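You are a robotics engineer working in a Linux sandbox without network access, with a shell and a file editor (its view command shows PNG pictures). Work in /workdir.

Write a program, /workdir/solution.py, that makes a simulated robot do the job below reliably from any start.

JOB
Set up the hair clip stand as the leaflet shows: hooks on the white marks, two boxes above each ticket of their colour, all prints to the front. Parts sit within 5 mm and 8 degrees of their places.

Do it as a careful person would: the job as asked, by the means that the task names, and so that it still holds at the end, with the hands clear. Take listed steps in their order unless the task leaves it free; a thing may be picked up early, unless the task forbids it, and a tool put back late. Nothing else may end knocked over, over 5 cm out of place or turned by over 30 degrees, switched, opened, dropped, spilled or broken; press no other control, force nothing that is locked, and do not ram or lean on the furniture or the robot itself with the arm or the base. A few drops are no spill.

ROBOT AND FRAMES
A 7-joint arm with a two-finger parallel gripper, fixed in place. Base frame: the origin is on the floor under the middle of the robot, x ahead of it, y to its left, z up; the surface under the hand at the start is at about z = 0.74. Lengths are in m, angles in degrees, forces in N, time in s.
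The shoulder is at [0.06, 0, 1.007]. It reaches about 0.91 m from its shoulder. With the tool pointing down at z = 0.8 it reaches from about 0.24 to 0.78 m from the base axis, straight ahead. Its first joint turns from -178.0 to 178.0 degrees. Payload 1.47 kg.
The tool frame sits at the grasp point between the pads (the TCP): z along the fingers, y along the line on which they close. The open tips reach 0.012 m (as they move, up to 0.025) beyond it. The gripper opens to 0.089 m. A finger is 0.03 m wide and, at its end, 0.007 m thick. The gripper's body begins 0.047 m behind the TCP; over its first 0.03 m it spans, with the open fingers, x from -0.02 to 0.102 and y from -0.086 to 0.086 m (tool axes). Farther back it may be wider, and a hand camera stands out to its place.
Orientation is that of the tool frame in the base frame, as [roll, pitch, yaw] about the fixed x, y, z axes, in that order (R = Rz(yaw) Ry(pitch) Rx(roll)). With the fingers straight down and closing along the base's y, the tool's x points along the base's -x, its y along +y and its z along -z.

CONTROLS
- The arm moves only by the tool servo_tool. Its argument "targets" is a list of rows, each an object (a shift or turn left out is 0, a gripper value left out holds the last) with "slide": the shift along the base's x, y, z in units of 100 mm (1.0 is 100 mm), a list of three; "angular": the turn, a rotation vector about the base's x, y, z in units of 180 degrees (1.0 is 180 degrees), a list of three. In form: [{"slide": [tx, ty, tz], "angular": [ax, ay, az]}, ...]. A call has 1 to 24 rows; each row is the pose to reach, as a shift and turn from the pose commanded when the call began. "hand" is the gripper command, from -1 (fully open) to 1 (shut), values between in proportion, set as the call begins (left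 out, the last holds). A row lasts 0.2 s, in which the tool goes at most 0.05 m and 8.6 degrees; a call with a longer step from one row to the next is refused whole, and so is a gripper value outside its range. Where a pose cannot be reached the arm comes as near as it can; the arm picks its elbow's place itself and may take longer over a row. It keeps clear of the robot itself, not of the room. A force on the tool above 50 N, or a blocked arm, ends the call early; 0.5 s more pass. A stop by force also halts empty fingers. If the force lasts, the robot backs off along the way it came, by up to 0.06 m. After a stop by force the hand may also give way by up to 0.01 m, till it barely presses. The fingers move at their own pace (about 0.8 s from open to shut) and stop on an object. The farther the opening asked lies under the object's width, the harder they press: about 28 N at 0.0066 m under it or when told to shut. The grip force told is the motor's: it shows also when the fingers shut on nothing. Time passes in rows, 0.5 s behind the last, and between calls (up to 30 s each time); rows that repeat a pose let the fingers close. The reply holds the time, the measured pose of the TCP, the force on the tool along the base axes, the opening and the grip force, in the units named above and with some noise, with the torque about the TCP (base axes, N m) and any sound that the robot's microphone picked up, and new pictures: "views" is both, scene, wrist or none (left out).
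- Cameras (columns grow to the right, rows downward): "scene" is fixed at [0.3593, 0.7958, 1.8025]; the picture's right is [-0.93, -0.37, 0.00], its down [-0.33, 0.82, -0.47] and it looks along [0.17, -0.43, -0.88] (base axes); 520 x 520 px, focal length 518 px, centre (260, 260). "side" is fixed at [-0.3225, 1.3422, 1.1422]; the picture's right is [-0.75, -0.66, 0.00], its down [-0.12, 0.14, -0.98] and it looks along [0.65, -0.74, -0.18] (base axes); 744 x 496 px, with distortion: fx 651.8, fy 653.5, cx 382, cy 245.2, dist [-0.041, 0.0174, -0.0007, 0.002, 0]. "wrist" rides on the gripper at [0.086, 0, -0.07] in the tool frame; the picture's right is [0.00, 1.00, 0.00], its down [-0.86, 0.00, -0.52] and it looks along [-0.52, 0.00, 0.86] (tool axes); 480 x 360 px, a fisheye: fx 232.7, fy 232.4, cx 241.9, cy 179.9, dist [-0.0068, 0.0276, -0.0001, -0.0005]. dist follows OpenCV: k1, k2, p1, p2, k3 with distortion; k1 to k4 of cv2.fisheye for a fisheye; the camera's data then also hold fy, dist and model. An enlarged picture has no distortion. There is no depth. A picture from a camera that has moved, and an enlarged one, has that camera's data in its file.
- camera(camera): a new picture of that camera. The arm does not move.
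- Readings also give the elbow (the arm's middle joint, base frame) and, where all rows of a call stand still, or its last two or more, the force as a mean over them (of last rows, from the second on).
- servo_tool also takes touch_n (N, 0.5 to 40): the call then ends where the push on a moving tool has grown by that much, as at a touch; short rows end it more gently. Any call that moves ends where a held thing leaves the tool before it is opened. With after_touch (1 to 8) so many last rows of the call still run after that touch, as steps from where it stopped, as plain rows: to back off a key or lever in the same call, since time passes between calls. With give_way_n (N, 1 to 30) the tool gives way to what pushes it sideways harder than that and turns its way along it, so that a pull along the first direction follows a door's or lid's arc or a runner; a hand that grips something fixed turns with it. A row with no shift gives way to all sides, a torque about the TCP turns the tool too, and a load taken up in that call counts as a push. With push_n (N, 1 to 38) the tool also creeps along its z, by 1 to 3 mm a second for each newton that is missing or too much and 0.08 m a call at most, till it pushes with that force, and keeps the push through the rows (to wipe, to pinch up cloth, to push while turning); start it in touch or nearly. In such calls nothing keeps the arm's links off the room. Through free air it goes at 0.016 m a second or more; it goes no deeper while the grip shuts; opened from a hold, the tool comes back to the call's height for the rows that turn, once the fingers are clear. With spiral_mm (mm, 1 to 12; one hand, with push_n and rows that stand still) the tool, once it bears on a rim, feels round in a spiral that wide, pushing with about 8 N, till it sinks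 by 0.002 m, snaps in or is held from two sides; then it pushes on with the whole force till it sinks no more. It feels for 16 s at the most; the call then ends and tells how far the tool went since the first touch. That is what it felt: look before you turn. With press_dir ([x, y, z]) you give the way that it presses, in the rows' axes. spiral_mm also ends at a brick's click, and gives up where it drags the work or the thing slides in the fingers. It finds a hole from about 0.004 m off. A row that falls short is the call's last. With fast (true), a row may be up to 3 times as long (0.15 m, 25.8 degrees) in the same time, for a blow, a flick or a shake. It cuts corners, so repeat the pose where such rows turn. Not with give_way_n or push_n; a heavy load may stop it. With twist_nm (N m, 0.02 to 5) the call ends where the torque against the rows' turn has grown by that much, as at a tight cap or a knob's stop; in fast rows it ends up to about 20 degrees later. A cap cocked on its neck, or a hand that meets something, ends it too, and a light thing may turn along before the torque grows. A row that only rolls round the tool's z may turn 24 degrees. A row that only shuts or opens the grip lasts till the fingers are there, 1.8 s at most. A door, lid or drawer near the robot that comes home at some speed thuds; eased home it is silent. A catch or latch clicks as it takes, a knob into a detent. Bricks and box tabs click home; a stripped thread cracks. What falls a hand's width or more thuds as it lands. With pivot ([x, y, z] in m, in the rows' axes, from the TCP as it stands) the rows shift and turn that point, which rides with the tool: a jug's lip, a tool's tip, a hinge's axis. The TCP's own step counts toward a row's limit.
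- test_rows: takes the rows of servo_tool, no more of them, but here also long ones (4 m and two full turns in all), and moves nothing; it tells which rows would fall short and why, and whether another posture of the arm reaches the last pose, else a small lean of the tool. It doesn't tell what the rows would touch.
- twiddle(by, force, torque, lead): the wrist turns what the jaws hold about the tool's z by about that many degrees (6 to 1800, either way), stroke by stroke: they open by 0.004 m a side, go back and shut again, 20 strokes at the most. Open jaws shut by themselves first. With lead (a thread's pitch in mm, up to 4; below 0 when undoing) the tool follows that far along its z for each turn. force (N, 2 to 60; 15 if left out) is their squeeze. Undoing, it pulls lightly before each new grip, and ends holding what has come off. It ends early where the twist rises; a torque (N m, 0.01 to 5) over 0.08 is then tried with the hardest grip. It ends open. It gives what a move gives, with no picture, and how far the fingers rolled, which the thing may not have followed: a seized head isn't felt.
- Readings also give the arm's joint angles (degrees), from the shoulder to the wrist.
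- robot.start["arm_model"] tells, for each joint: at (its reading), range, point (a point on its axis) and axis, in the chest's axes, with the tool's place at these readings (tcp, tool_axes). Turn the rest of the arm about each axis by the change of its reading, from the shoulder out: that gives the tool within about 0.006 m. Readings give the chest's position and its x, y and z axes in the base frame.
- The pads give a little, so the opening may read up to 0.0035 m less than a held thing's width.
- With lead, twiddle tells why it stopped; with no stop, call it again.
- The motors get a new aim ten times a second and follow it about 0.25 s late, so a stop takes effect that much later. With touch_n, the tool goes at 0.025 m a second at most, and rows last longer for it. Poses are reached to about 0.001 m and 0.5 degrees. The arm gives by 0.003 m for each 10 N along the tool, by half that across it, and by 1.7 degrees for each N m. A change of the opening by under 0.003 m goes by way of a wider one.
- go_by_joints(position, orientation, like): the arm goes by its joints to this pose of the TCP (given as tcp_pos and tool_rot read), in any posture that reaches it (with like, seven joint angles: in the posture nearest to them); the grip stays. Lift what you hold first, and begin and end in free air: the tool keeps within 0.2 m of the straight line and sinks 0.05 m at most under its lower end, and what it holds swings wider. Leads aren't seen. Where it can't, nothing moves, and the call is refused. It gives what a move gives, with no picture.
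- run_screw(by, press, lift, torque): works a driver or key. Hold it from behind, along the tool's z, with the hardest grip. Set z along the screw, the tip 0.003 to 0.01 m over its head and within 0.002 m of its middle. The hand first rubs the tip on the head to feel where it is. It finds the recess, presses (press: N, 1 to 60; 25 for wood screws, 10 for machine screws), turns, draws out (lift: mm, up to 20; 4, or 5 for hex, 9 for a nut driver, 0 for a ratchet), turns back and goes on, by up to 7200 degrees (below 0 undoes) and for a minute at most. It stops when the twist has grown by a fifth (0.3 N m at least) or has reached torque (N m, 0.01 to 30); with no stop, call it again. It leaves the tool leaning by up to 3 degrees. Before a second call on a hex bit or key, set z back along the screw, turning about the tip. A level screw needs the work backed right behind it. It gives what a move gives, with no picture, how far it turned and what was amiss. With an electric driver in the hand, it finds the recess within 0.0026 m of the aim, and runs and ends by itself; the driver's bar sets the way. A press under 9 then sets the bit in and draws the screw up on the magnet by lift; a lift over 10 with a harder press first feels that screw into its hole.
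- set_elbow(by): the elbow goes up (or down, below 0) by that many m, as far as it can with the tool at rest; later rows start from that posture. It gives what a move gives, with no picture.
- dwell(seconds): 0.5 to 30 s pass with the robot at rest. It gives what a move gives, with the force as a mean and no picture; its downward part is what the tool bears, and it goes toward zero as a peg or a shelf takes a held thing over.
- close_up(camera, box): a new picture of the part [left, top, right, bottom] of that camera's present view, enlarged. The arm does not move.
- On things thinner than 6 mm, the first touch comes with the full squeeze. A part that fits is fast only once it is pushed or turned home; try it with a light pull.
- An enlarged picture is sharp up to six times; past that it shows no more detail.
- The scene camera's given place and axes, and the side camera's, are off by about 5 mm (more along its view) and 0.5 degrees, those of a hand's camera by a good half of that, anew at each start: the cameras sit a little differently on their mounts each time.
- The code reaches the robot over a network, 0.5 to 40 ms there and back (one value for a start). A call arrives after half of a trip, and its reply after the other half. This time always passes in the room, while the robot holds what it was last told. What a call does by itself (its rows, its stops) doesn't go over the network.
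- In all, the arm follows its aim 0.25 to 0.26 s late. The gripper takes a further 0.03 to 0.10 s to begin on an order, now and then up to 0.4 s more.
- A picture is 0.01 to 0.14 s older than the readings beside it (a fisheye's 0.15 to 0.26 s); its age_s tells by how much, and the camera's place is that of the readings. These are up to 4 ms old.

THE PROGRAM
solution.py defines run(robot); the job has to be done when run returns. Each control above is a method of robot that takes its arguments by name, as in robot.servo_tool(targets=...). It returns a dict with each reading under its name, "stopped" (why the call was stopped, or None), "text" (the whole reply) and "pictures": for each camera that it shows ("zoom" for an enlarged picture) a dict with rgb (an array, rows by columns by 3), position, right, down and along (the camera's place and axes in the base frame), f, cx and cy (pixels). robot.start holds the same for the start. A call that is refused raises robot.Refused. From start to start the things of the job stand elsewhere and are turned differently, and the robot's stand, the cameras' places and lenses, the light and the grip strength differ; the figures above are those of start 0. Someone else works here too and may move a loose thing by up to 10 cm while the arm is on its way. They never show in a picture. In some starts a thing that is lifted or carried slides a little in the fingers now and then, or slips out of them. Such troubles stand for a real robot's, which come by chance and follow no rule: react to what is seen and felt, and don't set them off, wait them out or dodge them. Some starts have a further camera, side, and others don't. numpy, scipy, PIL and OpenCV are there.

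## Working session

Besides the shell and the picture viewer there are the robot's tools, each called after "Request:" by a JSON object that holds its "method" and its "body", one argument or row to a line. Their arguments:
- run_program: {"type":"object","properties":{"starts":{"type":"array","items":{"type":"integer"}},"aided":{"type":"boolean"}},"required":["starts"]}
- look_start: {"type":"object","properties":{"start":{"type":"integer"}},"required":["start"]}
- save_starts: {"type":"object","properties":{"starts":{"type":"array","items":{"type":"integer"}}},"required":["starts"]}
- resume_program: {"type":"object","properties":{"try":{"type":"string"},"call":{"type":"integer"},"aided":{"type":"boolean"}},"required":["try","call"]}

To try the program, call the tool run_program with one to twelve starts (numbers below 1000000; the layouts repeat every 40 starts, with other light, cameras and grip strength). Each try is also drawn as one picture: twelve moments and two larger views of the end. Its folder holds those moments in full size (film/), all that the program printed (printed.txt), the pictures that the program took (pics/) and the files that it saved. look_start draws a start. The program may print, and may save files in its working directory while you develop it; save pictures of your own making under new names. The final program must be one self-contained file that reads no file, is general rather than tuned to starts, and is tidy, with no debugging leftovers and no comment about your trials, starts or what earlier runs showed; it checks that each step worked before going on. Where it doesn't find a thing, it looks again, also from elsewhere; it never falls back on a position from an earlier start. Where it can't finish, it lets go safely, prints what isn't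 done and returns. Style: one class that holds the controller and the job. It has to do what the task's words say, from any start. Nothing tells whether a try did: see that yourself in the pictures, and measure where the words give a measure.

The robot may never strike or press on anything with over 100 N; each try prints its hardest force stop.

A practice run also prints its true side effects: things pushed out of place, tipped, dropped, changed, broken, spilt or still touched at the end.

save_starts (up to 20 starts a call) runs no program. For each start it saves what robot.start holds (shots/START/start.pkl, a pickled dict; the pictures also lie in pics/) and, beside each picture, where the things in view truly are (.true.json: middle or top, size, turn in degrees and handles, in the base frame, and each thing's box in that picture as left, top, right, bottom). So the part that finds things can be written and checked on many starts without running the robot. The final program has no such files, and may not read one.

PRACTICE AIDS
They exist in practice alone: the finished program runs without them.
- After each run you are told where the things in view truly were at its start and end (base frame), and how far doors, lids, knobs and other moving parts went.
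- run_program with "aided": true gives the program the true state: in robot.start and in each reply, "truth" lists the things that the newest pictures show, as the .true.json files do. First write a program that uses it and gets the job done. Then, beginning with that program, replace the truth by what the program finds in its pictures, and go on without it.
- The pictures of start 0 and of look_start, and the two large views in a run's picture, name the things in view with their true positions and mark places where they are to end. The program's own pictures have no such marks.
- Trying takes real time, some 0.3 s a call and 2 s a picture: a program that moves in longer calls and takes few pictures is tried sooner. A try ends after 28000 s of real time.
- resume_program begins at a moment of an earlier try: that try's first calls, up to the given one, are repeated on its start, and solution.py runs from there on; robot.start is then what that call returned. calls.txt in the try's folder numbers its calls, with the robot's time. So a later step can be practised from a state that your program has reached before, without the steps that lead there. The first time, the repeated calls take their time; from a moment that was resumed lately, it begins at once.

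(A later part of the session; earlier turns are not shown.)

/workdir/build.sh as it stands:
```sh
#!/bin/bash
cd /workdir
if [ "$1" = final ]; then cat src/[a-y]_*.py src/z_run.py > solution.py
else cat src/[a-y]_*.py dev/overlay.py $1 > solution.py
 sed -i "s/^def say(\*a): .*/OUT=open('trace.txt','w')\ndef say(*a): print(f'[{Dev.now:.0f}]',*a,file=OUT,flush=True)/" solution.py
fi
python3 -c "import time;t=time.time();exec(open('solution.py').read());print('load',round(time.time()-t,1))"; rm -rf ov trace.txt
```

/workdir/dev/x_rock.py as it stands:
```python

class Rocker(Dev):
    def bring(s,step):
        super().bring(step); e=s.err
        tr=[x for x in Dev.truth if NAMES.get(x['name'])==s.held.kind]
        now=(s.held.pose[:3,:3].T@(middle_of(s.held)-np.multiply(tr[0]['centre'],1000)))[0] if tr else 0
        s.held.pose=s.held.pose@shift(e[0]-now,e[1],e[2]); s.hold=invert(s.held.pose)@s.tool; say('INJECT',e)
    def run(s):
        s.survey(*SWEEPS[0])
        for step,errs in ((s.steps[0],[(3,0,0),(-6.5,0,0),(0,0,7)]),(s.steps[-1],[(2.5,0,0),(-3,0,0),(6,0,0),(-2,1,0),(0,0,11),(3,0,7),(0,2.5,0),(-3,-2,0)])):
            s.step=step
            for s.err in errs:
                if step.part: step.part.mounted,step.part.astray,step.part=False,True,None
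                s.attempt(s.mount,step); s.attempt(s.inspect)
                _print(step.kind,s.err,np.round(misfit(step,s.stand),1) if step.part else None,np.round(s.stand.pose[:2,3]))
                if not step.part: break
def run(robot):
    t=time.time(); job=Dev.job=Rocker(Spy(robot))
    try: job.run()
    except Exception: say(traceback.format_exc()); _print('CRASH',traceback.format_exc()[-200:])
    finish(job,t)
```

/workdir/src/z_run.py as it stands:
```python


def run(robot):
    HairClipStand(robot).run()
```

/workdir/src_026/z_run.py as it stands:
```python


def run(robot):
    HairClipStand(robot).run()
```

```bash
cd /workdir && sed -n 420,1001p src/g_job.py | cut -c1-200 | head -300
```

```text
        self.parts = [part for part in self.parts if part not in doubtful]
        return doubtful

    def take_stock(self, place, kind, likely=True):
        """Looks closely round a place, and there finds anew the loose parts of a kind, and their holder.

        If any are missing, it looks again from lower down, also for parts that have fallen over.
        """
        target, distance = np.r_[place[:2], TABLE_Z + 25], VIEWING[kind] if self.step else min(VIEWING[kind], 310)
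        views = self.look_around(target, distance)
        known, fallen, foci = self.parts, [], []
        self.parts = [part for part in known if part.mounted or part.kind not in (kind, HOLDERS[kind])
                      or np.linalg.norm((middle_of(part) - place)[:2]) > 170]
        while True:
            guesses = fallen + self.find_standing(views, kind, place, known)
            fallen = [part for colour in self.missing(kind)
                      for part in self.find_fallen(views, kind, colour, foci[-1] if foci else place, guesses)]
            self.parts += [part for part in fallen if foci and part.support > SURE[kind][0]]
            points = [middle_of(part) for part in fallen if part.support > 0.55 or likely] + [target] * likely
            points = [point for point in points if all(np.linalg.norm(point - focus) > 60 for focus in foci)]
            if not self.missing(kind) or not points or len(foci) == 2:
                break
            foci.append(points[0])
            views = views[:3] + self.look_around(foci[-1], distance, 42, (-90, 0, 90, 180))
        for part in self.of_kind(kind):
            if not part.mounted:
                if kind == 'box' or (part.astray and kind != 'hook'):
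                    self.settle(part, views)
                self.turn_to_print(part, views)
                # A falling sign tips over its long edge, so the way it pointed tells its top from its bottom.
                if kind == 'sign' and part.astray and self.step and part.pose[:3, 0] @ self.step.pointed < 0:
                    part.pose = part.pose @ shift(z=2 * part.shape.middle[2]) @ turn('y', 180)

    def settle(self, part, views):
        """Sets a part that seems to rest on a face level on the ground under it, where the views agree with that."""
        before, middle, ground = part.pose, middle_of(part), TABLE_Z
        for other in self.of_kind(*FLOORS):
            if inside(apply(invert(other.pose), [np.r_[middle[:2], TABLE_Z]]), other.shape.blocks, 3).any():
                ground += FLOORS[other.kind]
        axis = np.abs(before[2, :3]).argmax()
        level = Rotation.align_vectors([[0, 0, np.sign(before[2, axis])]], [before[:3, axis]])[0]
        pose = shift(*middle[:2], ground) @ grounded(part.shape, from_step(np.r_[0, 0, 0, level.as_rotvec()]) @ before)
        if np.ptp(apply(pose, part.shape.points)[:, 2] - apply(before, part.shape.points)[:, 2]) < 14 \
                and abs(apply(pose, part.shape.middle)[2] - middle[2]) < 7:
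            support, _ = edge_support(part, views, self.parts)
            part.pose = pose
            if not self.refit(part, views, LEVEL, max(0.5, support - 0.1)):
                part.pose = before

    def missing(self, kind):
        """How many parts of a kind have yet to be found, by colour."""
        return STOCK[kind] - Counter(part.colour for part in self.of_kind(kind))

    def search(self, step):
        """Looks for a step's part where it may have got lost, then at its holder, the stand and all over the table."""
        likely = step.trail + [middle_of(part) for part in self.of_kind(HOLDERS[step.kind]) + [self.stand]]
        places = [apply(shift(*self.arm.shoulder) @ turn('z', heading), [radius, 0, 0])
                  for radius, stride in ((450, 30), (700, 20)) for heading in range(-180, 180, stride)]
        places = np.array(likely + sorted(places, key=lambda place: np.linalg.norm(place - likely[0]))) * [1, 1, 0]
        for number, place in enumerate(spread_out(places[on_table(places, self.table, -60)], 130)):
            if self.missing(step.kind)[step.colour]:
                self.take_stock(place, step.kind, number < len(likely))

    def find_stand(self):
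        """Finds the stand near its last place, and takes what is on it along."""
        stand = self.stand
        views = self.look_around(apply(stand.pose, [0, 0, 70]), 420)
        self.read_colours(views, self.of_kind('leaflet'))
        known, self.parts = self.parts, self.of_kind('leaflet')
        found = self.find(views, 'stand', centre=middle_of(stand), radius=160)
        self.parts = known
        if not found:
            raise RuntimeError('the stand was not found')
        self.shift_stand(found[0].pose)

    def shift_stand(self, pose):
        change = pose @ invert(self.stand.pose)
        for part in self.parts:
            if part.mounted or part is self.stand:
                part.pose = change @ part.pose

    def study_stand(self, far_views):
        """Measures the stand, and with it the hand camera's true place."""
        target, front = apply(self.stand.pose, [0, 0, 70]), yaw_of(self.stand.pose) + 90
        swings = sorted((0, 90, 180, 270), key=lambda swing: (self.heading_of(target) - front - swing) % 360)
        views = [self.look_at(target, front + swing, 30, 330) for swing in swings]
        error = fit_edges([self.stand], views + far_views, [10, 10, 1, 0.05, 0.05, 5],
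                          mount_slack=[3, 3, 4, 0.4, 0.4, 0.4], reaches=(8, 6, 4, 3, 2, 1.5, 1, 1, 1))
        if min(edge_support(self.stand, [view], [self.stand])[0] for view in views) < 0.6:
            raise RuntimeError('the stand could not be measured')
        self.mount_error = self.mount_error @ error

    def read_tickets(self):
        """The colour of the ticket under each mark."""
        view = self.look_at(apply(self.stand.pose, [0, -72, 25]), yaw_of(self.stand.pose) + 90, 40, 230)
        self.read_colours([view])
        if not self.refit(self.stand, [view], LEVEL):
            raise RuntimeError('the stand is not where it was')

        def match(x, colour):
            pixels = project(view, apply(self.stand.pose, patch(x - 26, x + 26, -75.3, 24, 31)))
            return sample(view.colours[colour], pixels[None]).mean()

        order = max(itertools.permutations(BOX_COLOURS), key=lambda colours: sum(map(match, MARKS, colours)))
        return dict(zip(MARKS, order))

    # ------------------------------------------------------------ planning a grasp

    def rate(self, poses, hand, obstacles):
        """For rows of tool poses close to each other, a cost by their gaps and strain, and the first postures."""
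        gaps = clearance(poses.reshape(-1, 4, 4), hand, obstacles, 8).reshape(poses.shape[:2])
        costs, first = gap_costs(gaps.min(1) + (GRASP_ERROR if self.held else 0)), np.zeros((len(poses), 7))
        clear = np.isfinite(costs)
        if clear.any():
            first[clear], strain = postures(self.arm, poses[clear, 0])
            for column in range(poses.shape[1]):
                joints, more = inverse(self.arm, poses[clear, column], first[clear])
                usable = (np.abs(joints - first[clear]).max(1) < 60) & (arm_clearance(self.arm, joints, obstacles) > 5)
                strain = np.where(usable, np.maximum(strain, more), np.inf)
            costs[clear] += strain + lean_costs(poses[clear, 0])
        return costs, first

    def rate_route(self, part, holds, width, route):
        """Costs and first postures for taking a part along a route with these holds, and letting go."""
        poses = [pose @ holds for pose in route] + [route[-1] @ holds @ shift(z=-back) for back in (25, BACK_OFF)]
        hand = hand_blocks(width + 2 * RELEASE_GAP, 2 * RELEASE_GAP)
        return self.rate(np.stack(poses, 1), hand, self.obstacles(part))

    def lift_for(self, part):
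        """How far a part is first lifted straight up: out of its holder or off its ground, never into what is above."""
        if part.mounted:
            return 3
        heights = np.arange(10, (LIFTS[part.kind] if part.pose[2, 2] > 0.95 else 50) + 1, 10)
        gaps = clearance([shift(z=z) @ part.pose for z in heights], part.shape.body, self.obstacles(part))
        nearing = (np.diff(gaps) < -1.5) & (gaps[1:] < 15)
        return heights[nearing.argmax() if nearing.any() else -1]

    def pick_options(self, part, spare=False):
        """Batches of the grips with which the hand can go down to a part, close on it alone and lift it."""
        batches, others, lift = [], self.obstacles(part), self.lift_for(part)
        for grips in GRIPS[part.kind] + SPARE_GRIPS[part.kind] * spare:
            picks = part.pose @ grips.reaches
            wrists = np.linalg.norm(picks[:, :3, 3] - 150 * picks[:, :3, 2] - self.arm.shoulder, axis=1)
            least = grips.costs + lean_costs(picks)
            order = np.argsort(least)
            order = order[(picks[order, 2, 2] < -0.3) & (wrists[order] < 750)]
            batches += [(least[order[i]], grips, order[i:i + 150]) for i in range(0, len(order), 150)]
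        for least, grips, batch in sorted(batches, key=lambda batch: batch[0]):
            closing = hand_blocks(grips.opening, grips.opening - grips.width)
            costs = grips.costs[batch] + gap_costs(clearance(part.pose @ grips.reaches[batch], closing, others, 8))
            batch, costs = batch[np.isfinite(costs)], costs[np.isfinite(costs)]
            if not len(batch):
                continue
            picks = part.pose @ grips.reaches[batch]
            stops = [picks @ shift(z=-back) for back in (BACK_OFF, 30, 12, 0)]
            stops += [shift(z=share * lift) @ picks for share in (0.4, 1)]
            more, joints = self.rate(np.stack(stops, 1), hand_blocks(grips.opening), others)
            usable = np.isfinite(more)
            if usable.any():
                yield Record(least=least, grips=grips, chosen=batch[usable], costs=(costs + more)[usable],
                             joints=joints[usable])

    def plan(self, part, route, options=None):
        """The best grip with which the part can be both picked up and taken along the route."""
        best = None
        for batch in options or self.pick_options(part):
            if best and best.cost < batch.least:
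                break
            grips = batch.grips
            costs = batch.costs + self.rate_route(part, grips.holds[batch.chosen], grips.width, route)[0]
            i = costs.argmin()
            if costs[i] < (best.cost if best else np.inf):
                best = Record(cost=costs[i], width=grips.width, opening=grips.opening, joints=batch.joints[i],
                              hold=grips.holds[batch.chosen[i]], reach=grips.reaches[batch.chosen[i]])
        return best

    def resting_routes(self, part):
        """Routes to roomy places nearby for setting a part down: upright if it can be, at last as it is."""
        heights, lay = np.array([60, 25, SET_DOWN_GAP]), part.lay if part is self.held else part.pose
        for place in self.perches(lay) if part.kind == 'sign' else []:
            yield [shift(z=z) @ place for z in heights]
        reach = np.linalg.norm((self.bare - self.arm.shoulder)[:, :2], axis=1)
        usable = (self.free_radius > 15) & (reach > 280) & (reach < 700) & on_table(self.bare, self.table, 50)
        spots, around = self.bare[usable], bodies_of(self.others(part))
        room = distance_to(spots[:, None] + [[0, 0, 20], [0, 0, 150]], around).min((1, 2))
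        costs = (np.linalg.norm(spots - middle_of(part), axis=1) / 8 + np.maximum(0, np.abs(reach[usable] - 480) - 100)
                 - np.minimum(room, 120) - np.minimum(self.free_radius[usable], 60))
        spots = spread_out(spots[np.argsort(costs)], 55)
        for rest in SET_DOWN[part.kind] + [lay]:
            rest = grounded(part.shape, rest)
            places = (shift(*spot) @ turn('z', yaw) @ rest for spot in spots for yaw in range(0, 360, 45))
            roomy = (place for place in places if clearance([place], part.shape.body, around)[0] > 18
                     and on_table(apply(place, part.shape.points), self.table, 25).all())
            for place in itertools.islice(roomy, 56):
                yield [shift(z=z) @ place for z in heights]

    def perches(self, lay):
        """Places for the sign: in its holder, or flat across a raised thing, where a finger can get under its edge."""
        for holder, yaw in itertools.product(self.of_kind('sign holder'), (0, 180)):
            yield holder.pose @ turn('z', yaw) @ RESTS['sign'][0]
        shape = SHAPES['sign']
        flat = grounded(shape, turn('x', np.copysign(90, lay[2, 1])))
        for support in self.of_kind('carton') + self.of_kind('sign holder'):
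            _, (length, width, height) = support.shape.blocks[0]
            around = bodies_of([part for part in self.others(support) if part.kind != 'sign'])
            for along, yaw in itertools.product(both_ways(0, 80), both_ways(90, 60, 120, 40, 140)[::-1]):
                place = support.pose @ turn('z', 90 * (width > length)) @ shift(along, 0, height) @ turn('z', yaw) @ flat
                if clearance([place], shape.body, around)[0] > 6:
                    yield place

    def free_shifts(self, part):
        """Level shifts along which a part can slide and stay on the table, the shortest first."""
        shifts, around = [], bodies_of(self.others(part))
        for heading in range(0, 360, 20):
            line = np.outer(np.arange(0, 161, 5), turn('z', heading)[:3, 0])
            gaps = clearance([shift(x, y, 3) @ part.pose for x, y, _ in line], part.shape.body, around)
            free = np.cumprod(gaps > min(gaps[0], 2) - 1.5) * on_table(middle_of(part) + line, self.table, 40)
            shifts += [line[i] for i in (5, 10, 16, 23, 32) if free[i]]
        return sorted(shifts, key=np.linalg.norm)

    def plan_drag(self, part):
        """Where to press on a part, and the shift that brings it to where it is easy to grip."""
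        (tools, costs), hand, start, best = presses(part), hand_blocks(0), part.pose, None
        costs += self.rate(np.stack([tools @ shift(z=-BACK_OFF), tools], 1), hand, self.obstacles())[0]
        chosen = np.argsort(costs)[:min(200, np.isfinite(costs).sum())]
        tools, costs = tools[chosen], costs[chosen]
        for move in self.free_shifts(part) if len(tools) else []:
            if best and best.cost < 10 + np.linalg.norm(move) / 8:
                break
            stops = [shift(*share * move) @ tools for share in np.linspace(0, 1, 6)]
            stops = [stops[0] @ shift(z=-BACK_OFF), *stops, stops[-1] @ shift(z=-BACK_OFF)]
            more, joints = self.rate(np.stack(stops, 1), hand, self.obstacles(part))
            i = (costs + more).argmin()
            part.pose = shift(*move) @ start
            batch = np.isfinite(more[i]) and next(self.pick_options(part, spare=True), None)
            part.pose = start
            cost = batch.costs.min() + (costs + more)[i] / 2 + np.linalg.norm(move) / 25 if batch else np.inf
            if cost < (best.cost if best else np.inf):
                best = Record(cost=cost, pose=tools[i], joints=joints[i], move=move)
        return best

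    # ------------------------------------------------------------ picking and placing

    def hover(self, part, route, spare):
        """Brings the open hand over a part, as a fresh look shows it, and returns the plan for its grasp."""
        for _ in range(4):
            plan, before = self.plan(part, route, self.pick_options(part, spare)), part.pose
            if not plan:
                raise RuntimeError(f'there is no way to grip the {part.kind}')
            self.set_opening(plan.opening)
            self.travel(part.pose @ plan.reach @ shift(z=-BACK_OFF), plan.joints)
            views = self.look_closely(part)
            seen = self.refit(part, views, LEVEL) or self.refit(part, views, LEVEL, reaches=WIDE_REACHES)
            if part.kind == 'sign':
                # From above the sign shows only its edge, which tells too little of where its ends are.
                seen &= difference(before, part.pose)[0] < 7
                part.pose = part.pose @ shift(x=(invert(part.pose) @ before)[0, 3])
            if not seen:
                raise RuntimeError(f'the {part.kind} is not where it was')
            if difference(before, part.pose)[0] < 5 and (part.mounted or not self.turn_to_print(part, views)):
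                return plan
        raise RuntimeError(f'the {part.kind} could not be measured')

    def pick(self, part, route, spare=False):
        """Grips a part in a way that suits the route, and lifts it."""
        plan = self.hover(part, route, spare)
        pose = part.pose @ plan.reach
        self.line_up(pose @ shift(z=-30))
        if self.slide([pose], touch=5) and difference(self.tool, pose)[0] > 2:
            raise RuntimeError(f'the fingers met something beside the {part.kind}')
        self.trim()
        self.set_opening(0)
        askew = difference(plan.hold, plan.reach)[1] > 1
        if not max(plan.width - 4.5, plan.width / 2) < self.opening < (plan.opening - 4 if askew else plan.width + 3):
            raise RuntimeError(f'the fingers did not close on the {part.kind}')
        miss = (invert(self.aim) @ self.tool)[:3, 3] * [1, 0, 1]
        part.lay, lift = part.pose, self.lift_for(part)
        self.held, self.held_width, self.hold = part, plan.width, plan.hold @ shift(*miss)
        self.slide([shift(z=lift) @ self.aim], pace=12)

    def carry(self, route, above=0.0):
        """Takes the held part to the beginning of a route or, where there is room, to a height above that."""
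        (cost,), (joints,) = self.rate_route(self.held, self.hold[None], self.held_width, route)
        if not np.isfinite(cost):
            raise RuntimeError(f'the {self.held.kind} cannot be placed as it is held')
        pose = route[0] @ self.hold
        higher = self.raised(joints, pose[2, 3] + above)
        (over,), (gap,) = self.leeway(higher[None])
        self.travel(*(over, higher) if above and gap > 20 else (pose, joints))

    def measure_held(self):
        """Finds out whether the held part has slid or turned between the pads; returns the pictures."""
        part, across, views = self.held, self.tool[:3, 1], self.look_closely(self.held)
        level = unit(np.cross(across, [0, 0, 1]) + 1e-3 * self.tool[:3, 0])
        axes = np.transpose([level, across, np.cross(level, across)])
        fits = []
        for drop, part.pose in [(drop, shift(z=-drop) @ part.pose) for drop in DROPS[part.kind]]:
            fit_edges([part], views, HELD[part.kind], self.others(part), axes=axes)
            fits.append((part.support - drop / 200, part.pose))
            if part.support > 0.72:
```

```bash
cd /workdir && sed -n 720,1001p src/g_job.py
```

```text
                break
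        merit, part.pose = max(fits, key=lambda fit: fit[0])
        slipped = merit < (0.25 if part.kind == 'sign' else 0.5)  # a held sign shows little but its edge
        if slipped and not self.refit(part, views, SLIPPED[part.kind], 0.45, axes=axes, reaches=WIDE_REACHES):
            raise RuntimeError(f'the {part.kind} has shifted too far in the fingers')
        self.hold = invert(part.pose) @ self.tool
        return views

    def bring(self, step):
        """Takes the held part to the stand in two stages, looking at both after each."""
        for _ in range(3):
            self.carry(route_for(step, self.stand), above=130)
            views = self.measure_held()[:1]
            if self.turn_to_print(self.held, views):
                self.hold = invert(self.held.pose) @ self.tool
                continue
            if self.refit(self.stand, views, LEVEL):
                self.carry(route_for(step, self.stand))
                if self.refit(self.stand, self.measure_held(), LEVEL):
                    return
            self.find_stand()
        raise RuntimeError('the stand could not be measured')

    def insert(self, route):
        """Takes the held part along a route into its place, feeling to the sides if it catches."""
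        kind = self.held.kind
        for nudge in NUDGES[kind]:
            poses = [shift(*route[-1][:3, :3] @ nudge) @ pose @ self.hold for pose in route]
            if kind == 'box':
                poses[3:] = [pose @ self.hold for pose in route[3:]]
            self.line_up(poses[1])
            self.slide(poses[2:-1] + [shift(z=-1.5) @ poses[-1]], touch=4 if kind == 'box' else 7, pace=5)
            if kind in ('bar', 'sign'):
                self.rock(poses[-1])
            if difference(self.tool, poses[-1])[0] < NEAR_ENOUGH[kind]:
                return
            self.slide(poses[1:2], pace=5)
        self.slide(poses[:1], pace=5)
        raise RuntimeError(f'the {kind} did not go in')

    def rock(self, seat):
        """Works a long part that has stopped short to and fro, since one end may sit on the rim of its pocket."""
        for along in (3, -3, 0):
            left = self.tool[2, 3] - seat[2, 3]
            if left > 4.5:
                beside = shift(*along * self.stand.pose[:3, 0]) @ seat
                self.slide([shift(z=3) @ self.aim, shift(z=left + 3) @ beside], touch=7, pace=2)
                self.slide([shift(z=-1.5) @ beside], touch=7, pace=4)

    def release(self):
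        self.held = None
        self.set_opening(self.held_width + 2 * RELEASE_GAP)
        self.slide([self.aim @ shift(z=-BACK_OFF)], pace=12)

    def set_down(self, route):
        """Lowers the held part at the end of a route, till it rests or the fingers all but touch, and lets go."""
        self.carry(route)
        self.line_up(route[1] @ self.hold)
        pose = route[-1] @ self.hold
        room, = clearance([pose], hand_blocks(self.held_width + 2 * RELEASE_GAP), self.obstacles())
        self.slide([shift(z=-min(room - 1, 2 * SET_DOWN_GAP)) @ pose], touch=4, pace=5)
        self.release()

    def put_aside(self):
        """Sets the held part down wherever that can be done as it is held."""
        for route in self.resting_routes(self.held):
            if np.isfinite(self.rate_route(self.held, self.hold[None], self.held_width, route)[0][0]):
                return self.set_down(route)
        raise RuntimeError(f'there is no place to set the {self.held.kind} down')

    def let_go(self):
        """Lowers the held part where it is till it rests on something, and opens the hand."""
        self.slide([shift(z=TABLE_Z - self.aim[2, 3]) @ self.aim], touch=3, pace=8)
        self.release()

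    def drag(self, part):
        """Draws a part that cannot be gripped as it lies out into the open, with the shut fingertips pressed on it."""
        plan = self.plan_drag(part)
        if not plan:
            raise RuntimeError(f'there is no way to get at the {part.kind}')
        self.set_opening(0)
        self.travel(plan.pose @ shift(z=-BACK_OFF), plan.joints)
        if self.slide([plan.pose], touch=4) or not self.slide([shift(z=-2.5 * PRESS_GAP) @ plan.pose], touch=2, pace=3):
            raise RuntimeError(f'the {part.kind} is not where it was')
        self.slide([self.aim] * 3 + [shift(*plan.move) @ self.aim], pace=8, push_n=3, press_dir=[0, 0, -1])
        self.aim, part.pose = self.tool, shift(*plan.move) @ part.pose
        end = shift(*plan.move) @ plan.pose
        self.slide([end, end @ shift(z=-BACK_OFF)], touch=6)

    def regrip(self, part, route):
        """Moves a part that cannot be taken along the route as it lies to where it can, or else is easiest to grip."""
        start, options, choices = part.pose, list(self.pick_options(part, spare=True)), []
        asides = (aside for aside in self.resting_routes(part) if options and self.plan(part, aside, options))
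        for aside in itertools.islice(asides, 16):
            part.pose = shift(z=-SET_DOWN_GAP) @ aside[-1]
            further = list(self.pick_options(part))
            helps = further and any(self.plan(part, route @ symmetry, further) for symmetry in SYMMETRIES[part.kind])
            ease = sum(len(batch.chosen) for batch in further or self.pick_options(part, spare=True))
            part.pose = start
            choices.append(((bool(helps), bool(further), ease), aside))
            if helps:
                break
        if not choices:
            return self.drag(part)
        _, aside = max(choices, key=lambda choice: choice[0])
        self.pick(part, aside, spare=True)
        self.set_down(aside)

    # ------------------------------------------------------------ the job

    def choose(self, step, route):
        """The loose part to use for a step: one that went astray, else the easiest to take."""
        parts, choices = self.loose(step.kind, step.colour), []
        for part in [part for part in parts if part.astray and step.tries < 5] or parts:
            for part.pose in [part.pose @ symmetry for symmetry in SYMMETRIES[part.kind]]:
                choices.append((getattr(self.plan(part, route), 'cost', np.inf), -part.pose[2, 2], part, part.pose))
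        if not choices:
            step.tries += 2
            raise RuntimeError(f'no {step.kind} was found')
        *_, part, part.pose = min(choices, key=lambda choice: choice[:2])
        return part

    def choose_swing(self, step):
        """Where the arm hardly reaches a rod, has the box threaded on swung outward, with the hand leaning."""
        grips, costs = GRIPS['box'][0], {}
        for step.swing in both_ways(0, 4, 8, 12, 16):
            rated, _ = self.rate_route(None, grips.holds, grips.width, route_for(step, self.stand))
            costs[step.swing] = np.sort(rated + grips.costs)[5] + abs(step.swing) / 4
            if costs[0] < 5:
                break
        step.swing = min(costs, key=costs.get)

    def mount(self, step):
        """Fetches a loose part for a step and puts it in its place."""
        if step.kind == 'box':
            self.choose_swing(step)
        route = route_for(step, self.stand)
        for _ in range(5):
            self.search(step)
            part = self.in_work = self.choose(step, route)
            if self.plan(part, route):
                break
            self.regrip(part, route)
            self.forget_part()
        else:
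            raise RuntimeError(f'the {step.kind} could not be set right')
        self.pick(part, route)
        self.bring(step)
        # From here on, even a part that slips may drop into its place; the inspection will tell.
        part.mounted, step.part, self.touched_stand = True, part, True
        self.insert(route_for(step, self.stand))
        self.release()

    def adjust(self, step):
        """Shifts a part that is on the stand, but not quite in its place."""
        part, seat, self.touched_stand = step.part, self.stand.pose @ seat_of(step, self.stand), True
        if part.kind != 'box' and misfit(step, self.stand)[1] > 4:
            part.mounted, part.astray, step.part = False, True, None
            return self.mount(step)
        if part.kind == 'hook':
            seat = shift(*seat[:3, 3] - part.pose[:3, 3]) @ part.pose
        route = [shift(z=3) @ seat, seat]
        self.in_work = part
        self.pick(part, route)
        try:
            self.slide(route[:1] @ self.hold, touch=7, pace=4)
            self.trim()
            self.slide(route[1:] @ self.hold, touch=7, pace=4)
        finally:
            self.release()

    def locate_mounted(self, step, views):
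        """Fits a step's part to the views, and tells whether it is on the stand."""
        part, fits = step.part, []
        for number, part.pose in enumerate(likely_poses(step, self.stand)):
            fit_edges([part], views, MOUNTED[part.kind], self.others(part), axes=self.stand.pose[:3, :3],
                      reaches=(4, 3, 2, 1.5, 1, 1))
            if number == 0 and part.support > 0.75:
                return True
            colour = colour_support(views[::2], part, self.parts) - 0.6 if part.kind == 'box' else 0
            if all(apart(part, other, 12) for other in self.of_kind(part.kind) if other is not part):
                fits.append((part.support + colour - 0.01 * number, part.pose))
        merit, part.pose = max(fits, key=lambda fit: fit[0], default=(0, part.pose))
        return merit > 0.55 or (part.kind != 'box' and self.refit(part, views, PLAY, 0.64, axes=self.stand.pose[:3, :3]))

    def inspect(self):
        """Measures what is on the stand, and strikes out the steps whose part is gone.

        Hooks and boxes show best from the stand's ends, the bar and the sign from its front.
        """
        hooked = any(step.part for step in self.steps if step.kind == 'hook')
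        steps = [step for step in self.steps if step.part and not (step.kind == 'bar' and hooked)]
        for _ in range(2):
            target, views = apply(self.stand.pose, [0, np.mean(ROWS), 150]), []
            swings = [0, 90, 180] if any(step.kind in ('bar', 'sign') for step in steps) else [0, 180]
            for swing in swings[::1 if (self.tool[:3, 3] - target) @ self.stand.pose[:3, 0] < 0 else -1]:
                views.append(self.look_at(target, yaw_of(self.stand.pose) + swing, 36, 280))
                views.append(self.zoom(views[-1], apply(self.stand.pose, INSPECTED)))
            if self.refit(self.stand, views, LEVEL):
                break
            self.find_stand()
        else:
            raise RuntimeError('the stand could not be measured')
        self.read_colours(views[::2])
        for step in steps:
            if (step.base and not step.base.part) or not self.locate_mounted(step, views):
                print(f'the {step.name} is not on the stand')
                self.parts.remove(step.part)
                step.part, step.trail, step.pointed = None, [middle_of(step.part)], self.stand.pose[:3, 0]
        self.touched_stand = False
        if hooked and not any(step.part for step in self.steps if step.kind == 'hook'):
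            self.inspect()

    def forget_part(self):
        """Notes where the part in work was last, or was being carried, so that it is looked for there."""
        part, self.in_work = self.in_work, None
        ends = middle_of(part), apply(part.came_from, part.shape.middle)
        self.step.trail = list(np.linspace(*ends, 2 + int(np.linalg.norm(np.subtract(*ends)) / 250)))
        self.step.pointed = part.pose[:3, 0]
        self.parts.remove(part)

    def free_hand(self):
        """Gets the hand empty and away from the part in work."""
        if self.held:
            self.held.mounted, self.step.part = False, None
            self.put_aside()
        elif self.in_work:
            self.set_opening(max(self.opening, 30))
            self.slide([self.aim @ shift(z=-BACK_OFF)], touch=6)

    def recover(self):
        """Frees the hand after a mishap; a loose part that was in work has to be found anew."""
        for action in (self.free_hand, self.free_hand, self.let_go):
            try:
                action()
            except Exception as trouble:
                print(trouble)
            if not self.held:
                break
        if self.in_work and not self.in_work.mounted and not self.held:
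            self.forget_part()

    def attempt(self, action, *arguments):
        """Does an action, and clears up after it if it goes wrong."""
        try:
            action(*arguments)
        except Exception as trouble:
            print(trouble)
            self.recover()
        self.in_work = None

    def next_step(self):
        """The first step that needs work and has tries left; none once a part cannot be mounted."""
        for step in self.steps:
            if not step.part:
                return step if step.tries < 6 else None
            along, up, turned = misfit(step, self.stand)
            hemmed = any(other.part for other in self.steps if step in (other.base, other.behind))
            askew = turned > 6.5 if step.kind == 'box' else up > 4
            slid = step.kind in ('hook', 'box') and abs(along) > (3.5 if hemmed else 2.2)
            if step.tries < 6 and (askew or slid):
                return step

    def run(self):
        for radius, height in SWEEPS:
            if not self.steps:
                self.attempt(self.survey, radius, height)
        while not self.held and self.next_step():
            self.step = self.next_step()
            self.step.tries += 1
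            self.attempt(self.adjust if self.step.part else self.mount, self.step)
            if self.touched_stand or self.step.tries > 2:
                self.attempt(self.inspect)
        self.report()

    def report(self):
        if not self.steps:
            print('Nothing is done: the stand was not found.')
        for step in self.steps:
            along, up, turned = misfit(step, self.stand) if step.part else [np.inf] * 3
            if np.hypot(along, up) > 5 or turned > 8:
                print(f'Not done: the {step.name} is not in its place.')
```

```bash
cd /workdir && ./build.sh dev/x_rock.py
```

```text
load 3.4
```

Request:
{"method": "run_program", "body": {
  "starts": [47,13],
  "aided": true
}}

```text
start 47: the program ran to its end; ended at 582 s after 428 calls; force stops 0; side effects: none; picture: runs/038_start47/film.png
truly, at the start (base frame, m): peg stand middle [0.605, 0.298, 0.85], turned -6.0 degrees; hook bar middle [0.411, 0.615, 0.751], turned 2.0 degrees; header sign middle [0.469, -0.149, 0.775], turned -171.0 degrees; bar hook middle [0.376, 0.507, 0.773], turned -28.0 degrees; hair clip box middle [0.49, 0.011, 0.794], turned -99.0 degrees; hair clip box middle [0.62, -0.011, 0.794], turned -99.0 degrees; bar hook middle [0.425, 0.482, 0.773], turned -28.0 degrees; hair clip box middle [0.446, 0.018, 0.794], turned -99.0 degrees; hair clip box middle [0.577, -0.003, 0.794], turned -99.0 degrees; bar hook middle [0.473, 0.456, 0.773], turned -28.0 degrees; hair clip box middle [0.533, 0.004, 0.794], turned -99.0 degrees; hair clip box middle [0.663, -0.018, 0.794], turned -99.0 degrees
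truly, at the end (base frame, m): peg stand middle [0.605, 0.298, 0.85], turned -6.0 degrees; hook bar middle [0.609, 0.328, 0.901], turned -6.0 degrees; header sign middle [0.615, 0.353, 0.981], turned -5.0 degrees; bar hook middle [0.376, 0.507, 0.773], turned -28.0 degrees; hair clip box middle [0.49, 0.011, 0.794], turned -99.0 degrees; hair clip box middle [0.62, -0.011, 0.794], turned -99.0 degrees; bar hook middle [0.425, 0.482, 0.773], turned -28.0 degrees; hair clip box middle [0.446, 0.018, 0.794], turned -99.0 degrees; hair clip box middle [0.577, -0.003, 0.794], turned -99.0 degrees; bar hook middle [0.473, 0.456, 0.773], turned -28.0 degrees; hair clip box middle [0.533, 0.004, 0.794], turned -99.0 degrees; hair clip box middle [0.663, -0.018, 0.794], turned -99.0 degrees; slotted carton middle [0.555, 0.0, 0.756], turned -99.0 degrees; hook holder middle [0.439, 0.509, 0.762], turned -28.0 degrees
bar (3, 0, 0) [0.9 0.4 2.8] [606. 298.]
bar (-6.5, 0, 0) [7.5 9.4 5.4] [606. 298.]
bar (0, 0, 7) [1.2 0.5 2.7] [606. 298.]
sign (2.5, 0, 0) [-1.1  0.3  0.5] [606. 298.]
sign (-3, 0, 0) [5.3 9.9 4. ] [606. 298.]
sign (6, 0, 0) [-3.7 10.1  4.3] [606. 298.]
sign (-2, 1, 0) [3.4 9.7 4. ] [606. 298.]
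sign (0, 0, 11) [1.3 0.4 0.5] [606. 298.]
sign (3, 0, 7) [1.3 0.3 0.5] [606. 298.]
sign (0, 2.5, 0) [2.1 9.8 4. ] [606. 298.]
sign (-3, -2, 0) [4.2 9.9 4. ] [606. 298.]
DONE 582s b0 h0 h0 h0 b0 b0 b0 b0 b0 b0 s0

start 13: the program ran to its end; ended at 350 s after 253 calls; force stops 0; side effects: none; picture: runs/038_start13/film.png
truly, at the start (base frame, m): peg stand middle [0.566, 0.151, 0.85], turned -160.0 degrees; hook bar middle [0.433, 0.617, 0.755], turned -8.0 degrees; header sign middle [0.448, -0.224, 0.775], turned 160.0 degrees; bar hook middle [0.369, 0.39, 0.773], turned 26.0 degrees; hair clip box middle [0.353, -0.093, 0.794], turned -84.0 degrees; hair clip box middle [0.484, -0.079, 0.794], turned -84.0 degrees; bar hook middle [0.419, 0.415, 0.773], turned 26.0 degrees; hair clip box middle [0.309, -0.097, 0.794], turned -84.0 degrees; hair clip box middle [0.441, -0.084, 0.794], turned -84.0 degrees; bar hook middle [0.468, 0.439, 0.773], turned 26.0 degrees; hair clip box middle [0.397, -0.088, 0.794], turned -84.0 degrees; hair clip box middle [0.528, -0.074, 0.794], turned -84.0 degrees; hook holder middle [0.405, 0.442, 0.762], turned 26.0 degrees
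truly, at the end (base frame, m): peg stand middle [0.566, 0.151, 0.85], turned -160.0 degrees; hook bar middle [0.578, 0.123, 0.901], turned -160.0 degrees; header sign middle [0.614, 0.11, 0.875], turned -160.0 degrees; bar hook middle [0.369, 0.39, 0.773], turned 26.0 degrees; hair clip box middle [0.353, -0.093, 0.794], turned -84.0 degrees; hair clip box middle [0.484, -0.079, 0.794], turned -84.0 degrees; bar hook middle [0.419, 0.415, 0.773], turned 26.0 degrees; hair clip box middle [0.309, -0.097, 0.794], turned -84.0 degrees; hair clip box middle [0.441, -0.084, 0.794], turned -84.0 degrees; bar hook middle [0.468, 0.439, 0.773], turned 26.0 degrees; hair clip box middle [0.397, -0.088, 0.794], turned -84.0 degrees; hair clip box middle [0.528, -0.074, 0.794], turned -84.0 degrees; slotted carton middle [0.419, -0.086, 0.756], turned -84.0 degrees
bar (3, 0, 0) [-5.  10.1  4.4] [567. 151.]
bar (-6.5, 0, 0) [1.2 0.7 2.1] [566. 152.]
bar (0, 0, 7) [-1.1  0.7  2. ] [566. 151.]
sign (2.5, 0, 0) [-3.3  9.7  4.1] [566. 151.]
sign (-3, 0, 0) [ 1.8 10.   4.2] [566. 151.]
the sign is not on the stand
sign (6, 0, 0) None [566. 151.]
DONE 350s b0 h0 h0 h0 b0 b0 b0 b0 b0 b0 s0
```

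```bash
cd /workdir && ls runs/038_start47 runs/038_start13; head -c 6000 runs/038_start13/trace.txt; cat dev/overlay.py | head -120
```

```text
runs/038_start13:
calls.txt
film
film.png
log.pkl
pics
printed.txt
solution.py
trace.txt

runs/038_start47:
calls.txt
film
film.png
log.pkl
pics
printed.txt
solution.py
trace.txt
[14] found stand [564.5 149.2 848.7] [  -0.    -0.1 -159.5] s=0.76/1914 c=0.89 v 0 ERR [ 2.   1.1 -1.3] y-160 t0
[14] found leaflet [676.7 574.9 742.2] [  0.   -0.  -76.1] s=0.66/514 c=0.76 v 0 
[28]   fit stand [566.6 151.5 849.8] [  -0.    -0.1 -159.8] s=0.83/4097 d [-2.8 -1.4  1.1] [ 0.   0.  -0.3] v [5, 6, 7] ERR [-0.7 -0.3 -0.2] y-160 t0
[34]   fit stand [567.2 151.1 849.8] [  -0.    -0.1 -159.7] s=0.72/138 d [-0.5  0.6  0. ] [ 0.  -0.   0.1] v [9] ERR [-1.2  0.3 -0.2] y-160 t0
[34] found carton [419.3 -85.8 757.4] [ 0. -0. 96.] s=0.81/352 c=1.09 v 0 ERR [ 0.2 -0.3  1.4] y-84 t0
[34] found hook holder [405.2 443.  761.9] [-0.  -0.  26.8] s=0.64/584 c=1.11 v 0 ERR [ 0.6  0.8 -0.1] y26 t0
[34] found sign [ 448.6 -222.9  776.8] [ -0.1   0.  160.1] s=0.78/291 c=0.69 v 0 ERR [-0.1 -1.3  1.8] y160 t0
[34] found sign holder [ 448.2 -222.2  749.4] [ -0.   -0.  160.1] s=0.75/298 c=1.00 v 0 
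[34] found bar holder [434.5 617.5 743.8] [-0.   0.  -8.4] s=0.77/424 c=0.95 v 0 ERR [ 1.4  0.7 -1.2] y-8 t0
[34] found bar [433.7 619.  755.1] [ -0.2  -0.  171.6] s=0.82/1158 c=0.60 v 0 ERR [-0.4 -2.1  0.1] y-8 t0
[53] found carton [419.3 -85.9 755.5] [-0.1 -0.  95.9] s=0.80/343 c=1.07 v 10 ERR [ 0.1 -0.4 -0.5] y-84 t0
[53] found box/pink [485.1 -79.2 794.7] [  0.2   0.3 -83.8] s=0.82/380 c=0.87 v 10 ERR [0.3 1.1 0.7] y-84 t0
[53] found box/pink [353.3 -92.4 795.3] [ -0.1   0.5 -84.1] s=0.82/380 c=0.78 v 10 ERR [-0.6  0.3  1.3] y-84 t0
[53] found box/purple [441.  -83.4 795. ] [ -0.2   0.1 -83.2] s=0.73/435 c=0.86 v 10 ERR [-0.6  0.   1. ] y-84 t0
[53] found box/purple [309.4 -96.5 795.3] [  0.4   0.6 -84.4] s=0.74/404 c=0.69 v 10 ERR [-0.4  0.5  1.3] y-84 t0
[53] found box/orange [528.8 -74.7 794.7] [ -0.    0.3 -84.1] s=0.93/333 c=0.71 v 10 ERR [0.8 0.8 0.7] y-84 t0
[53] found box/orange [397.  -87.8 794.5] [ -0.3   0.6 -84.4] s=0.79/389 c=0.77 v 10 ERR [-0.2  0.1  0.5] y-84 t0
[53]   fit box/pink [485.1 -79.3 794.4] [  0.    0.  -83.9] s=0.77/401 d [ 0.1 -0.   0. ] [ 0.   0.  -0.1] v [10, 11, 12] ERR [0.4 1.1 0.4] y-84 t0
[53]   print box 0.11
[53]   fit box/pink [353.3 -92.7 794.4] [ -0.   0. -84.] s=0.84/379 d [ 0.3 -0.   0. ] [-0.   0.   0.1] v [10, 11, 12] ERR [-0.3  0.3  0.4] y-84 t0
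[53]   print box 0.40
[53]   fit box/purple [441.  -83.4 794.4] [  0.    0.  -83.3] s=0.72/436 d [0. 0. 0.] [ 0.  0. -0.] v [10, 11, 12] ERR [-0.6  0.   0.4] y-84 t0
[53]   print box -0.32
[53]   fit box/purple [309.  -96.9 794.4] [  0.    0.  -84.1] s=0.74/405 d [ 0.3 -0.5  0. ] [0.  0.  0.3] v [10, 11, 12] ERR [-0.1  0.   0.4] y-84 t0
[53]   print box 0.31
[53]   fit box/orange [528.9 -74.8 794.4] [  0.    0.  -84.2] s=0.92/332 d [0.1 0.1 0. ] [ 0.   0.  -0.1] v [10, 11, 12] ERR [0.9 0.8 0.4] y-84 t0
[53]   print box 0.58
[53]   fit box/orange [397.3 -88.2 794.4] [ -0.    0.  -84.2] s=0.80/399 d [0.4 0.2 0. ] [-0.   0.   0.1] v [10, 11, 12] ERR [0.2 0.3 0.4] y-84 t0
[53]   print box 0.26
[68] found sign holder [ 448.4 -224.1  751.1] [  0.1  -0.1 -19.9] s=0.79/318 c=1.10 v 13 ERR [0.4 0.  1.1] y-20 t0
[68] found sign [ 448.3 -223.3  774.6] [ -0.2  -0.1 160.1] s=0.92/202 c=0.86 v 13 ERR [-0.  -0.7 -0.4] y160 t0
[68]   print sign 0.88
[85] found hook holder [405.2 442.1 762.6] [-0.  -0.  26.5] s=0.72/541 c=1.27 v 16 ERR [0.3 0.  0.6] y26 t0
[85] found hook [369.1 390.4 774.7] [-0.  -0.2 26.2] s=0.74/322 c=1.11 v 16 ERR [0.3 0.3 1.7] y26 t1
[85] found hook [418.5 415.  774.6] [ 0.3  0.  26. ] s=0.70/355 c=1.09 v 16 ERR [-0.4  0.2  1.6] y26 t1
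[85] found hook [468.4 438.8 775. ] [-1.9  1.6 26. ] s=0.70/298 c=1.06 v 16 ERR [ 0.3 -0.4  2. ] y26 t1
[85] tickets ['purple', 'pink', 'orange']
[85] == hover bar [433.7 619.  755.1] [ 0.2  0.  -8.4] s=0.82/1158 call 42
[94]   fit bar [433.8 616.9 755.1] [ 0.2  0.  -8.4] s=0.89/303 d [ 0.4 -2.1  0. ] [-0.   0.   0.1] v [19, 20] ERR [ 0.8 -0.   0.1] y-8 t0
[94] plan cost 3.0 [-3.  0. 27.] [ 0.17  0.   -0.98] [  63.   58.    0.   50.  -10.   68. -105.]
[96]   slide free end-goal [ 0.3  0.2 -0.3] F [-0.4 -0.1  0.2] T [-0.02 -0.02  0.  ]
[97]   grip 8.1 F [-0.1, 0.7, -0.6]
[103]   fit bar [ 575.4  134.5 1096.4] [  -0.2    0.1 -159.7] s=0.93/134 d [-1.2  0.   0.6] [-0.  -0.1  0. ] v [21, 22] ERR [-0.5 -0.4  0.4] y-160 t0
[103]   fit stand [567.6 152.1 849.8] [  -0.    -0.1 -159.8] s=0.82/221 d [-0.6 -0.8  0. ] [-0.   0.  -0.1] v [21] ERR [-1.8 -0.5 -0.2] y-160 t0
[105]   fit bar [574.1 135.1 966.6] [  -0.     0.  -159.8] s=0.98/132 d [-0.   0.1  0.7] [-0.  0. -0.] v [23, 24] ERR [-1.1  0.3  1.6] y-160 t0
[105]   fit stand [567.2 151.5 849.8] [  -0.    -0.1 -159.8] s=0.87/301 d [ 0.5  0.4 -0. ] [-0. -0. -0.] v [23, 24] ERR [-1.3 -0.  -0.2] y-160 t0
[105] INJECT (3, 0, 0)
[108]   stopped: stopped in row 7: the force on the tool changed by [0.5, 1.6, 1.6] at [0.5845, 0.1258, 0.9373] call 58
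[108]   slide touch end-goal [-0.8 -0.2 12.1] F [-1.  -1.3  1.6] T [ 0.01 -0.21 -0.1 ]
[109]   slide free end-goal [-1.5 -0.4 -0.1] F [-1.2  0.2 -1.7] T [-0.03 -0.04 -0.04]
[110]   stopped: stopped in row 3: the force on the tool changed by [-0.4, -0.3, -1.9] at [0.5816, 0.1252, 0.9366] call 60
[110]   slide touch end-goal [-0.9 -0.6 11.4] F [ 0.5  0.1 -1.9] T [ 0.    0.04 -0.02]
[112]   slide free end-goal [-0.2 -0.9  0.1] F [ 0.3  0.4 -1.6] T [0.04 0.02 0.05]
[113]   stopped: stopped in row 4: the force on the tool changed by [0.0, 0.6, -0.3] at [0.5876, 0.1268, 0.9373] call 62
[113]   slide touch end-goal [-1.1 -0.  12.1] F [-0.2 -0.6 -0.3] T [-0.02  0.23  0.13]
[114]   slide free end-goal [-2.  -0.1  0.1] F [-0.8 -3.2 -1.2] T [-0.05 -0.   -0.01]
[116]   stopped: stopped in row 4: the force on the tool changed by [-0.6, 2.4, 1.1] at [0.5843, 0.1256, 0.9373] call 64
[116]   slide touch end-goal [-0.6 -0.  12.1] F [-0.3 -2.5  1.1] T [-0.05 -0.23  0.01]
[127]   inspect v 25 stand 0.81 ba -5.0 10.1 4.4 s82
[127]    errs [-0.8  0.6  0. ] y-160 t4
[127] == hover bar [581.9 124.7 911.1] [   1.4    4.1 -159.6] s=0.82/1154 call 75
[135]   fit bar [582.  124.7 911.1] [   1.4    4.1 -159.7] s=0.94/296 d [-0.1

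# ================= development overlay
import pickle, time, os, traceback
exec(open('/workdir/dev/data.py').read())
LOUD=True; MAXTRIES=3; LOG=[]; TRUTH={}; STATES={}
_fit=fit_edges; _ev=print_evidence; _print=print
def say(*a): print(f'[{Dev.now:.0f}]',*a,flush=True)
def print(*a,**k):
    if 'file' not in k: say('PRINT',*a)
    if a and isinstance(a[0],Exception) and not isinstance(a[0],RuntimeError): say('BUG',''.join(traceback.format_exception(a[0]))); _print('BUG')
    if 'file' in k or LOUD and not str(a[0]).startswith('Not done'): _print(*a,**k)
def true_err(p):
    c=[x for x in Dev.truth if NAMES.get(x['name'],x['name'])==p.kind]
    if not c: return ''
    m=middle_of(p); x=min(c,key=lambda x:np.linalg.norm(np.multiply(x['centre'],1000)-m))
    return f"ERR {np.round(p.pose[:3,:3].T@(m-np.multiply(x['centre'],1000)),1)} y{x['yaw']:.0f} t{x['tilt']:.0f}"
def print_evidence(views,part,parts):
    e=_ev(views,part,parts)
    if e: say('  print',part.kind,f'{e:.2f}')
    return e
def fit_edges(parts,views,slack,others=(),**kw):
    before=[p.pose for p in parts]; m=_fit(parts,views,slack,others,**kw)
    if not Dev.quiet:
        for p,b in zip(parts,before):
            d=to_step(invert(b)@p.pose); say('  fit',brief(p),'d',np.round(d[:3],1),np.round(np.degrees(d[3:]),1),'v',[v.n for v in views][:3],true_err(p))
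        LOG.append(('fit',[v.n for v in views],[(p.kind,p.pose,p.colour) for p in parts],[(p.kind,p.pose,p.colour) for p in others],[v.camera for v in views],before))
    return m
class Spy:
    def __init__(s,robot): s.r=robot; s.calls=0; s.start=robot.start; s.Refused=robot.Refused
    def __getattr__(s,n):
        f=getattr(s.r,n)
        def g(**k):
            r=f(**k); s.calls+=1
            if r.get('truth') and n!='close_up':
                old=Dev.all_truth; Dev.truth=[x for x in r['truth'] if 'centre' in x]
                for x in Dev.truth:
                    if not any(y['name']==x['name'] and np.linalg.norm(np.subtract(y['centre'],x['centre']))<0.004 for y in old):
                        old.append(x)
                        if Dev.surveyed and 'yaw' in x and not(Dev.job.held and NAMES.get(x['name'])==Dev.job.held.kind and np.linalg.norm(np.subtract(x['centre'],r['tcp_pos']))<0.09): say('  TRUTH new',x['name'],x['centre'],x['yaw'],x['tilt'])
            return r
        return g
class Dev(HairClipStand):
    now=0; quiet=False; views=[]; truth=[]; all_truth=[]; surveyed=False
    def note(s,r):
        Dev.now=r['time_s']; s.force=r['contact_force']; s.torque=r['torque']
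        if r['stopped']: say('  stopped:',r['stopped'][:50],r['contact_force'],'at',r['tcp_pos'],'call',s.robot.calls)
        for l in r['text'].split('\n'):
            if 'sound' in l or 'heard' in l: say('  ',l)
        return super().note(r)
    def survey(s,*a):
        super().survey(*a); Dev.surveyed=True; say('tickets',[next(t.colour for t in s.steps[4:7] if t.base.x==x) for x in (0,-85,85)])
    def wrist_view(s,pic):
        v=super().wrist_view(pic); v.n=len(Dev.views); Dev.views.append(Record(**vars(v))); return v
    def find(s,views,kind,*a,**k):
        Dev.quiet=True; t=time.time()
        try: out=super().find(views,kind,*a,**k)
        finally: Dev.quiet=False
        for p in out: say('found',brief(p),f'c={p.score:.2f}','v',views[0].n,true_err(p))
        if not out: say('found no',kind)
        LOG.append(('find',[v.n for v in views],[(p.kind,p.pose,p.colour) for p in out],[(p.kind,p.pose,p.colour,p.mounted) for p in s.parts],[v.camera for v in views]))
        return out
    def jump(s,pose,q,splits=3):
        if splits<3: say('  split jump',np.round(s.joints),np.round(q))
        q0=s.joints; super().jump(pose,q,splits); e=to_step(invert(pose)@s.tool)
        if np.abs(s.joints-q).max()>20 or np.linalg.norm(e[:3])>2: say('  jump',np.round(q),'got',np.round(s.joints),'err',np.round(e[:3],1),np.round(np.degrees(e[3:]),2))
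    def trim(s):
        a=s.tool[:3,3]-s.aim[:3,3]; super().trim(); b=s.tool[:3,3]-s.aim[:3,3]
        if np.any(a!=b): say('  trim',np.round(a,1),np.round(b,1))
    def slide(s,poses,touch=None,**k):
        r=super().slide(poses,touch,**k)
        if touch:
            F=s.stand.pose[:3,:3].T; say('  slide touch' if r else '  slide free','end-goal',np.round(F@(s.tool[:3,3]-poses[-1][:3,3]),1),'F',np.round(F@s.force,1),'T',np.round(F@s.torque,2))
        return r
    def set_opening(s,o):
        super().set_opening(o)
        if o==0: say('  grip',round(s.opening,1),'F',s.force)
    def hover(s,part,*a,**k):
        say('== hover',brief(part),'call',s.robot.calls); p=super().hover(part,*a,**k)
        say('plan',f'cost {p.cost:.1f}',np.round(p.reach[:3,3]),np.round(p.reach[:3,2],2),np.round(p.joints)); return p
    def inspect(s):
        Dev.quiet=True; n=len(Dev.views)
        try: super().inspect()
        finally: Dev.quiet=False
        st=[t for t in s.steps if t.part]
        LOG.append(('fit',list(range(n,len(Dev.views))),[(t.part.kind,t.part.pose,t.part.colour) for t in st],[('stand',s.stand.pose,None)],[v.camera for v in Dev.views[n:]]))
        say('  inspect v',n,f'stand {s.stand.support:.2f}',' | '.join(f"{t.kind[:2]} {' '.join(f'{x:.1f}' for x in misfit(t,s.stand))} s{100*t.part.support:.0f}" for t in st))
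        if Dev.truth: say('   errs',' '.join(true_err(t.part)[4:] for t in st))
    def travel(s,pose,q):
        s.margins=[]; 
        try: super().travel(pose,q)
        finally:
            if s.margins and (s.margins[-1][1]<1 or len(s.margins)>1): say(f'  way margin {s.margins[-1][1]:.2f} stops {len(s.margins[-1][0])} leads {len(s.margins)-1}')
    def clearest(s,ways):
        r=super().clearest(ways); s.margins.append(r); return r
    def find_fallen(s,views,kind,colour,centre,g):
        Dev.quiet=True
        try: out=super().find_fallen(views,kind,colour,centre,g)
        finally: Dev.quiet=False
        say('fallen',*([brief(out[0]),f'c={out[0].score:.2f}',true_err(out[0])] if out else ['no',kind]),'v',views[0].n,len(views))
        LOG.append(('fallen',[v.n for v in views],[(p.kind,p.pose,p.colour) for p in out],[(p.kind,p.pose,p.colour,p.mounted) for p in s.parts],[v.camera for v in views],(kind,colour,centre),list(Dev.truth)))
        return out
    def next_step(s):
        if s.robot.calls not in STATES:
            STATES[s.robot.calls]=pickle.dumps({k:v for k,v in vars(s).items() if k not in('robot','bare','free_radius','margins')}); say('STATE',s.robot.calls)
        st=super().next_step()
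        if st and st.tries>=MAXTRIES: say('GAVE UP',st.name); return None
        return st
    def choose_swing(s,step):
        super().choose_swing(step)
        if step.swing: say('SWING',step.swing)
    def adjust(s,step): say('== ADJUST',step.kind); super().adjust(step)
    def regrip(s,part,route): say('== REGRIP',brief(part)); super().regrip(part,route)
def run(robot):
    t=time.time(); job=Dev.job=Dev(Spy(robot))
    try: job.run()
    except Exception: say(traceback.format_exc()); _print('CRASH',traceback.format_exc()[-200:])
    finish(job,t)
def finish(job,t):
    _print('DONE',f'{Dev.now:.0f}s',' '.join(f'{t.kind[0]}{t.tries}' for t in job.steps))
```

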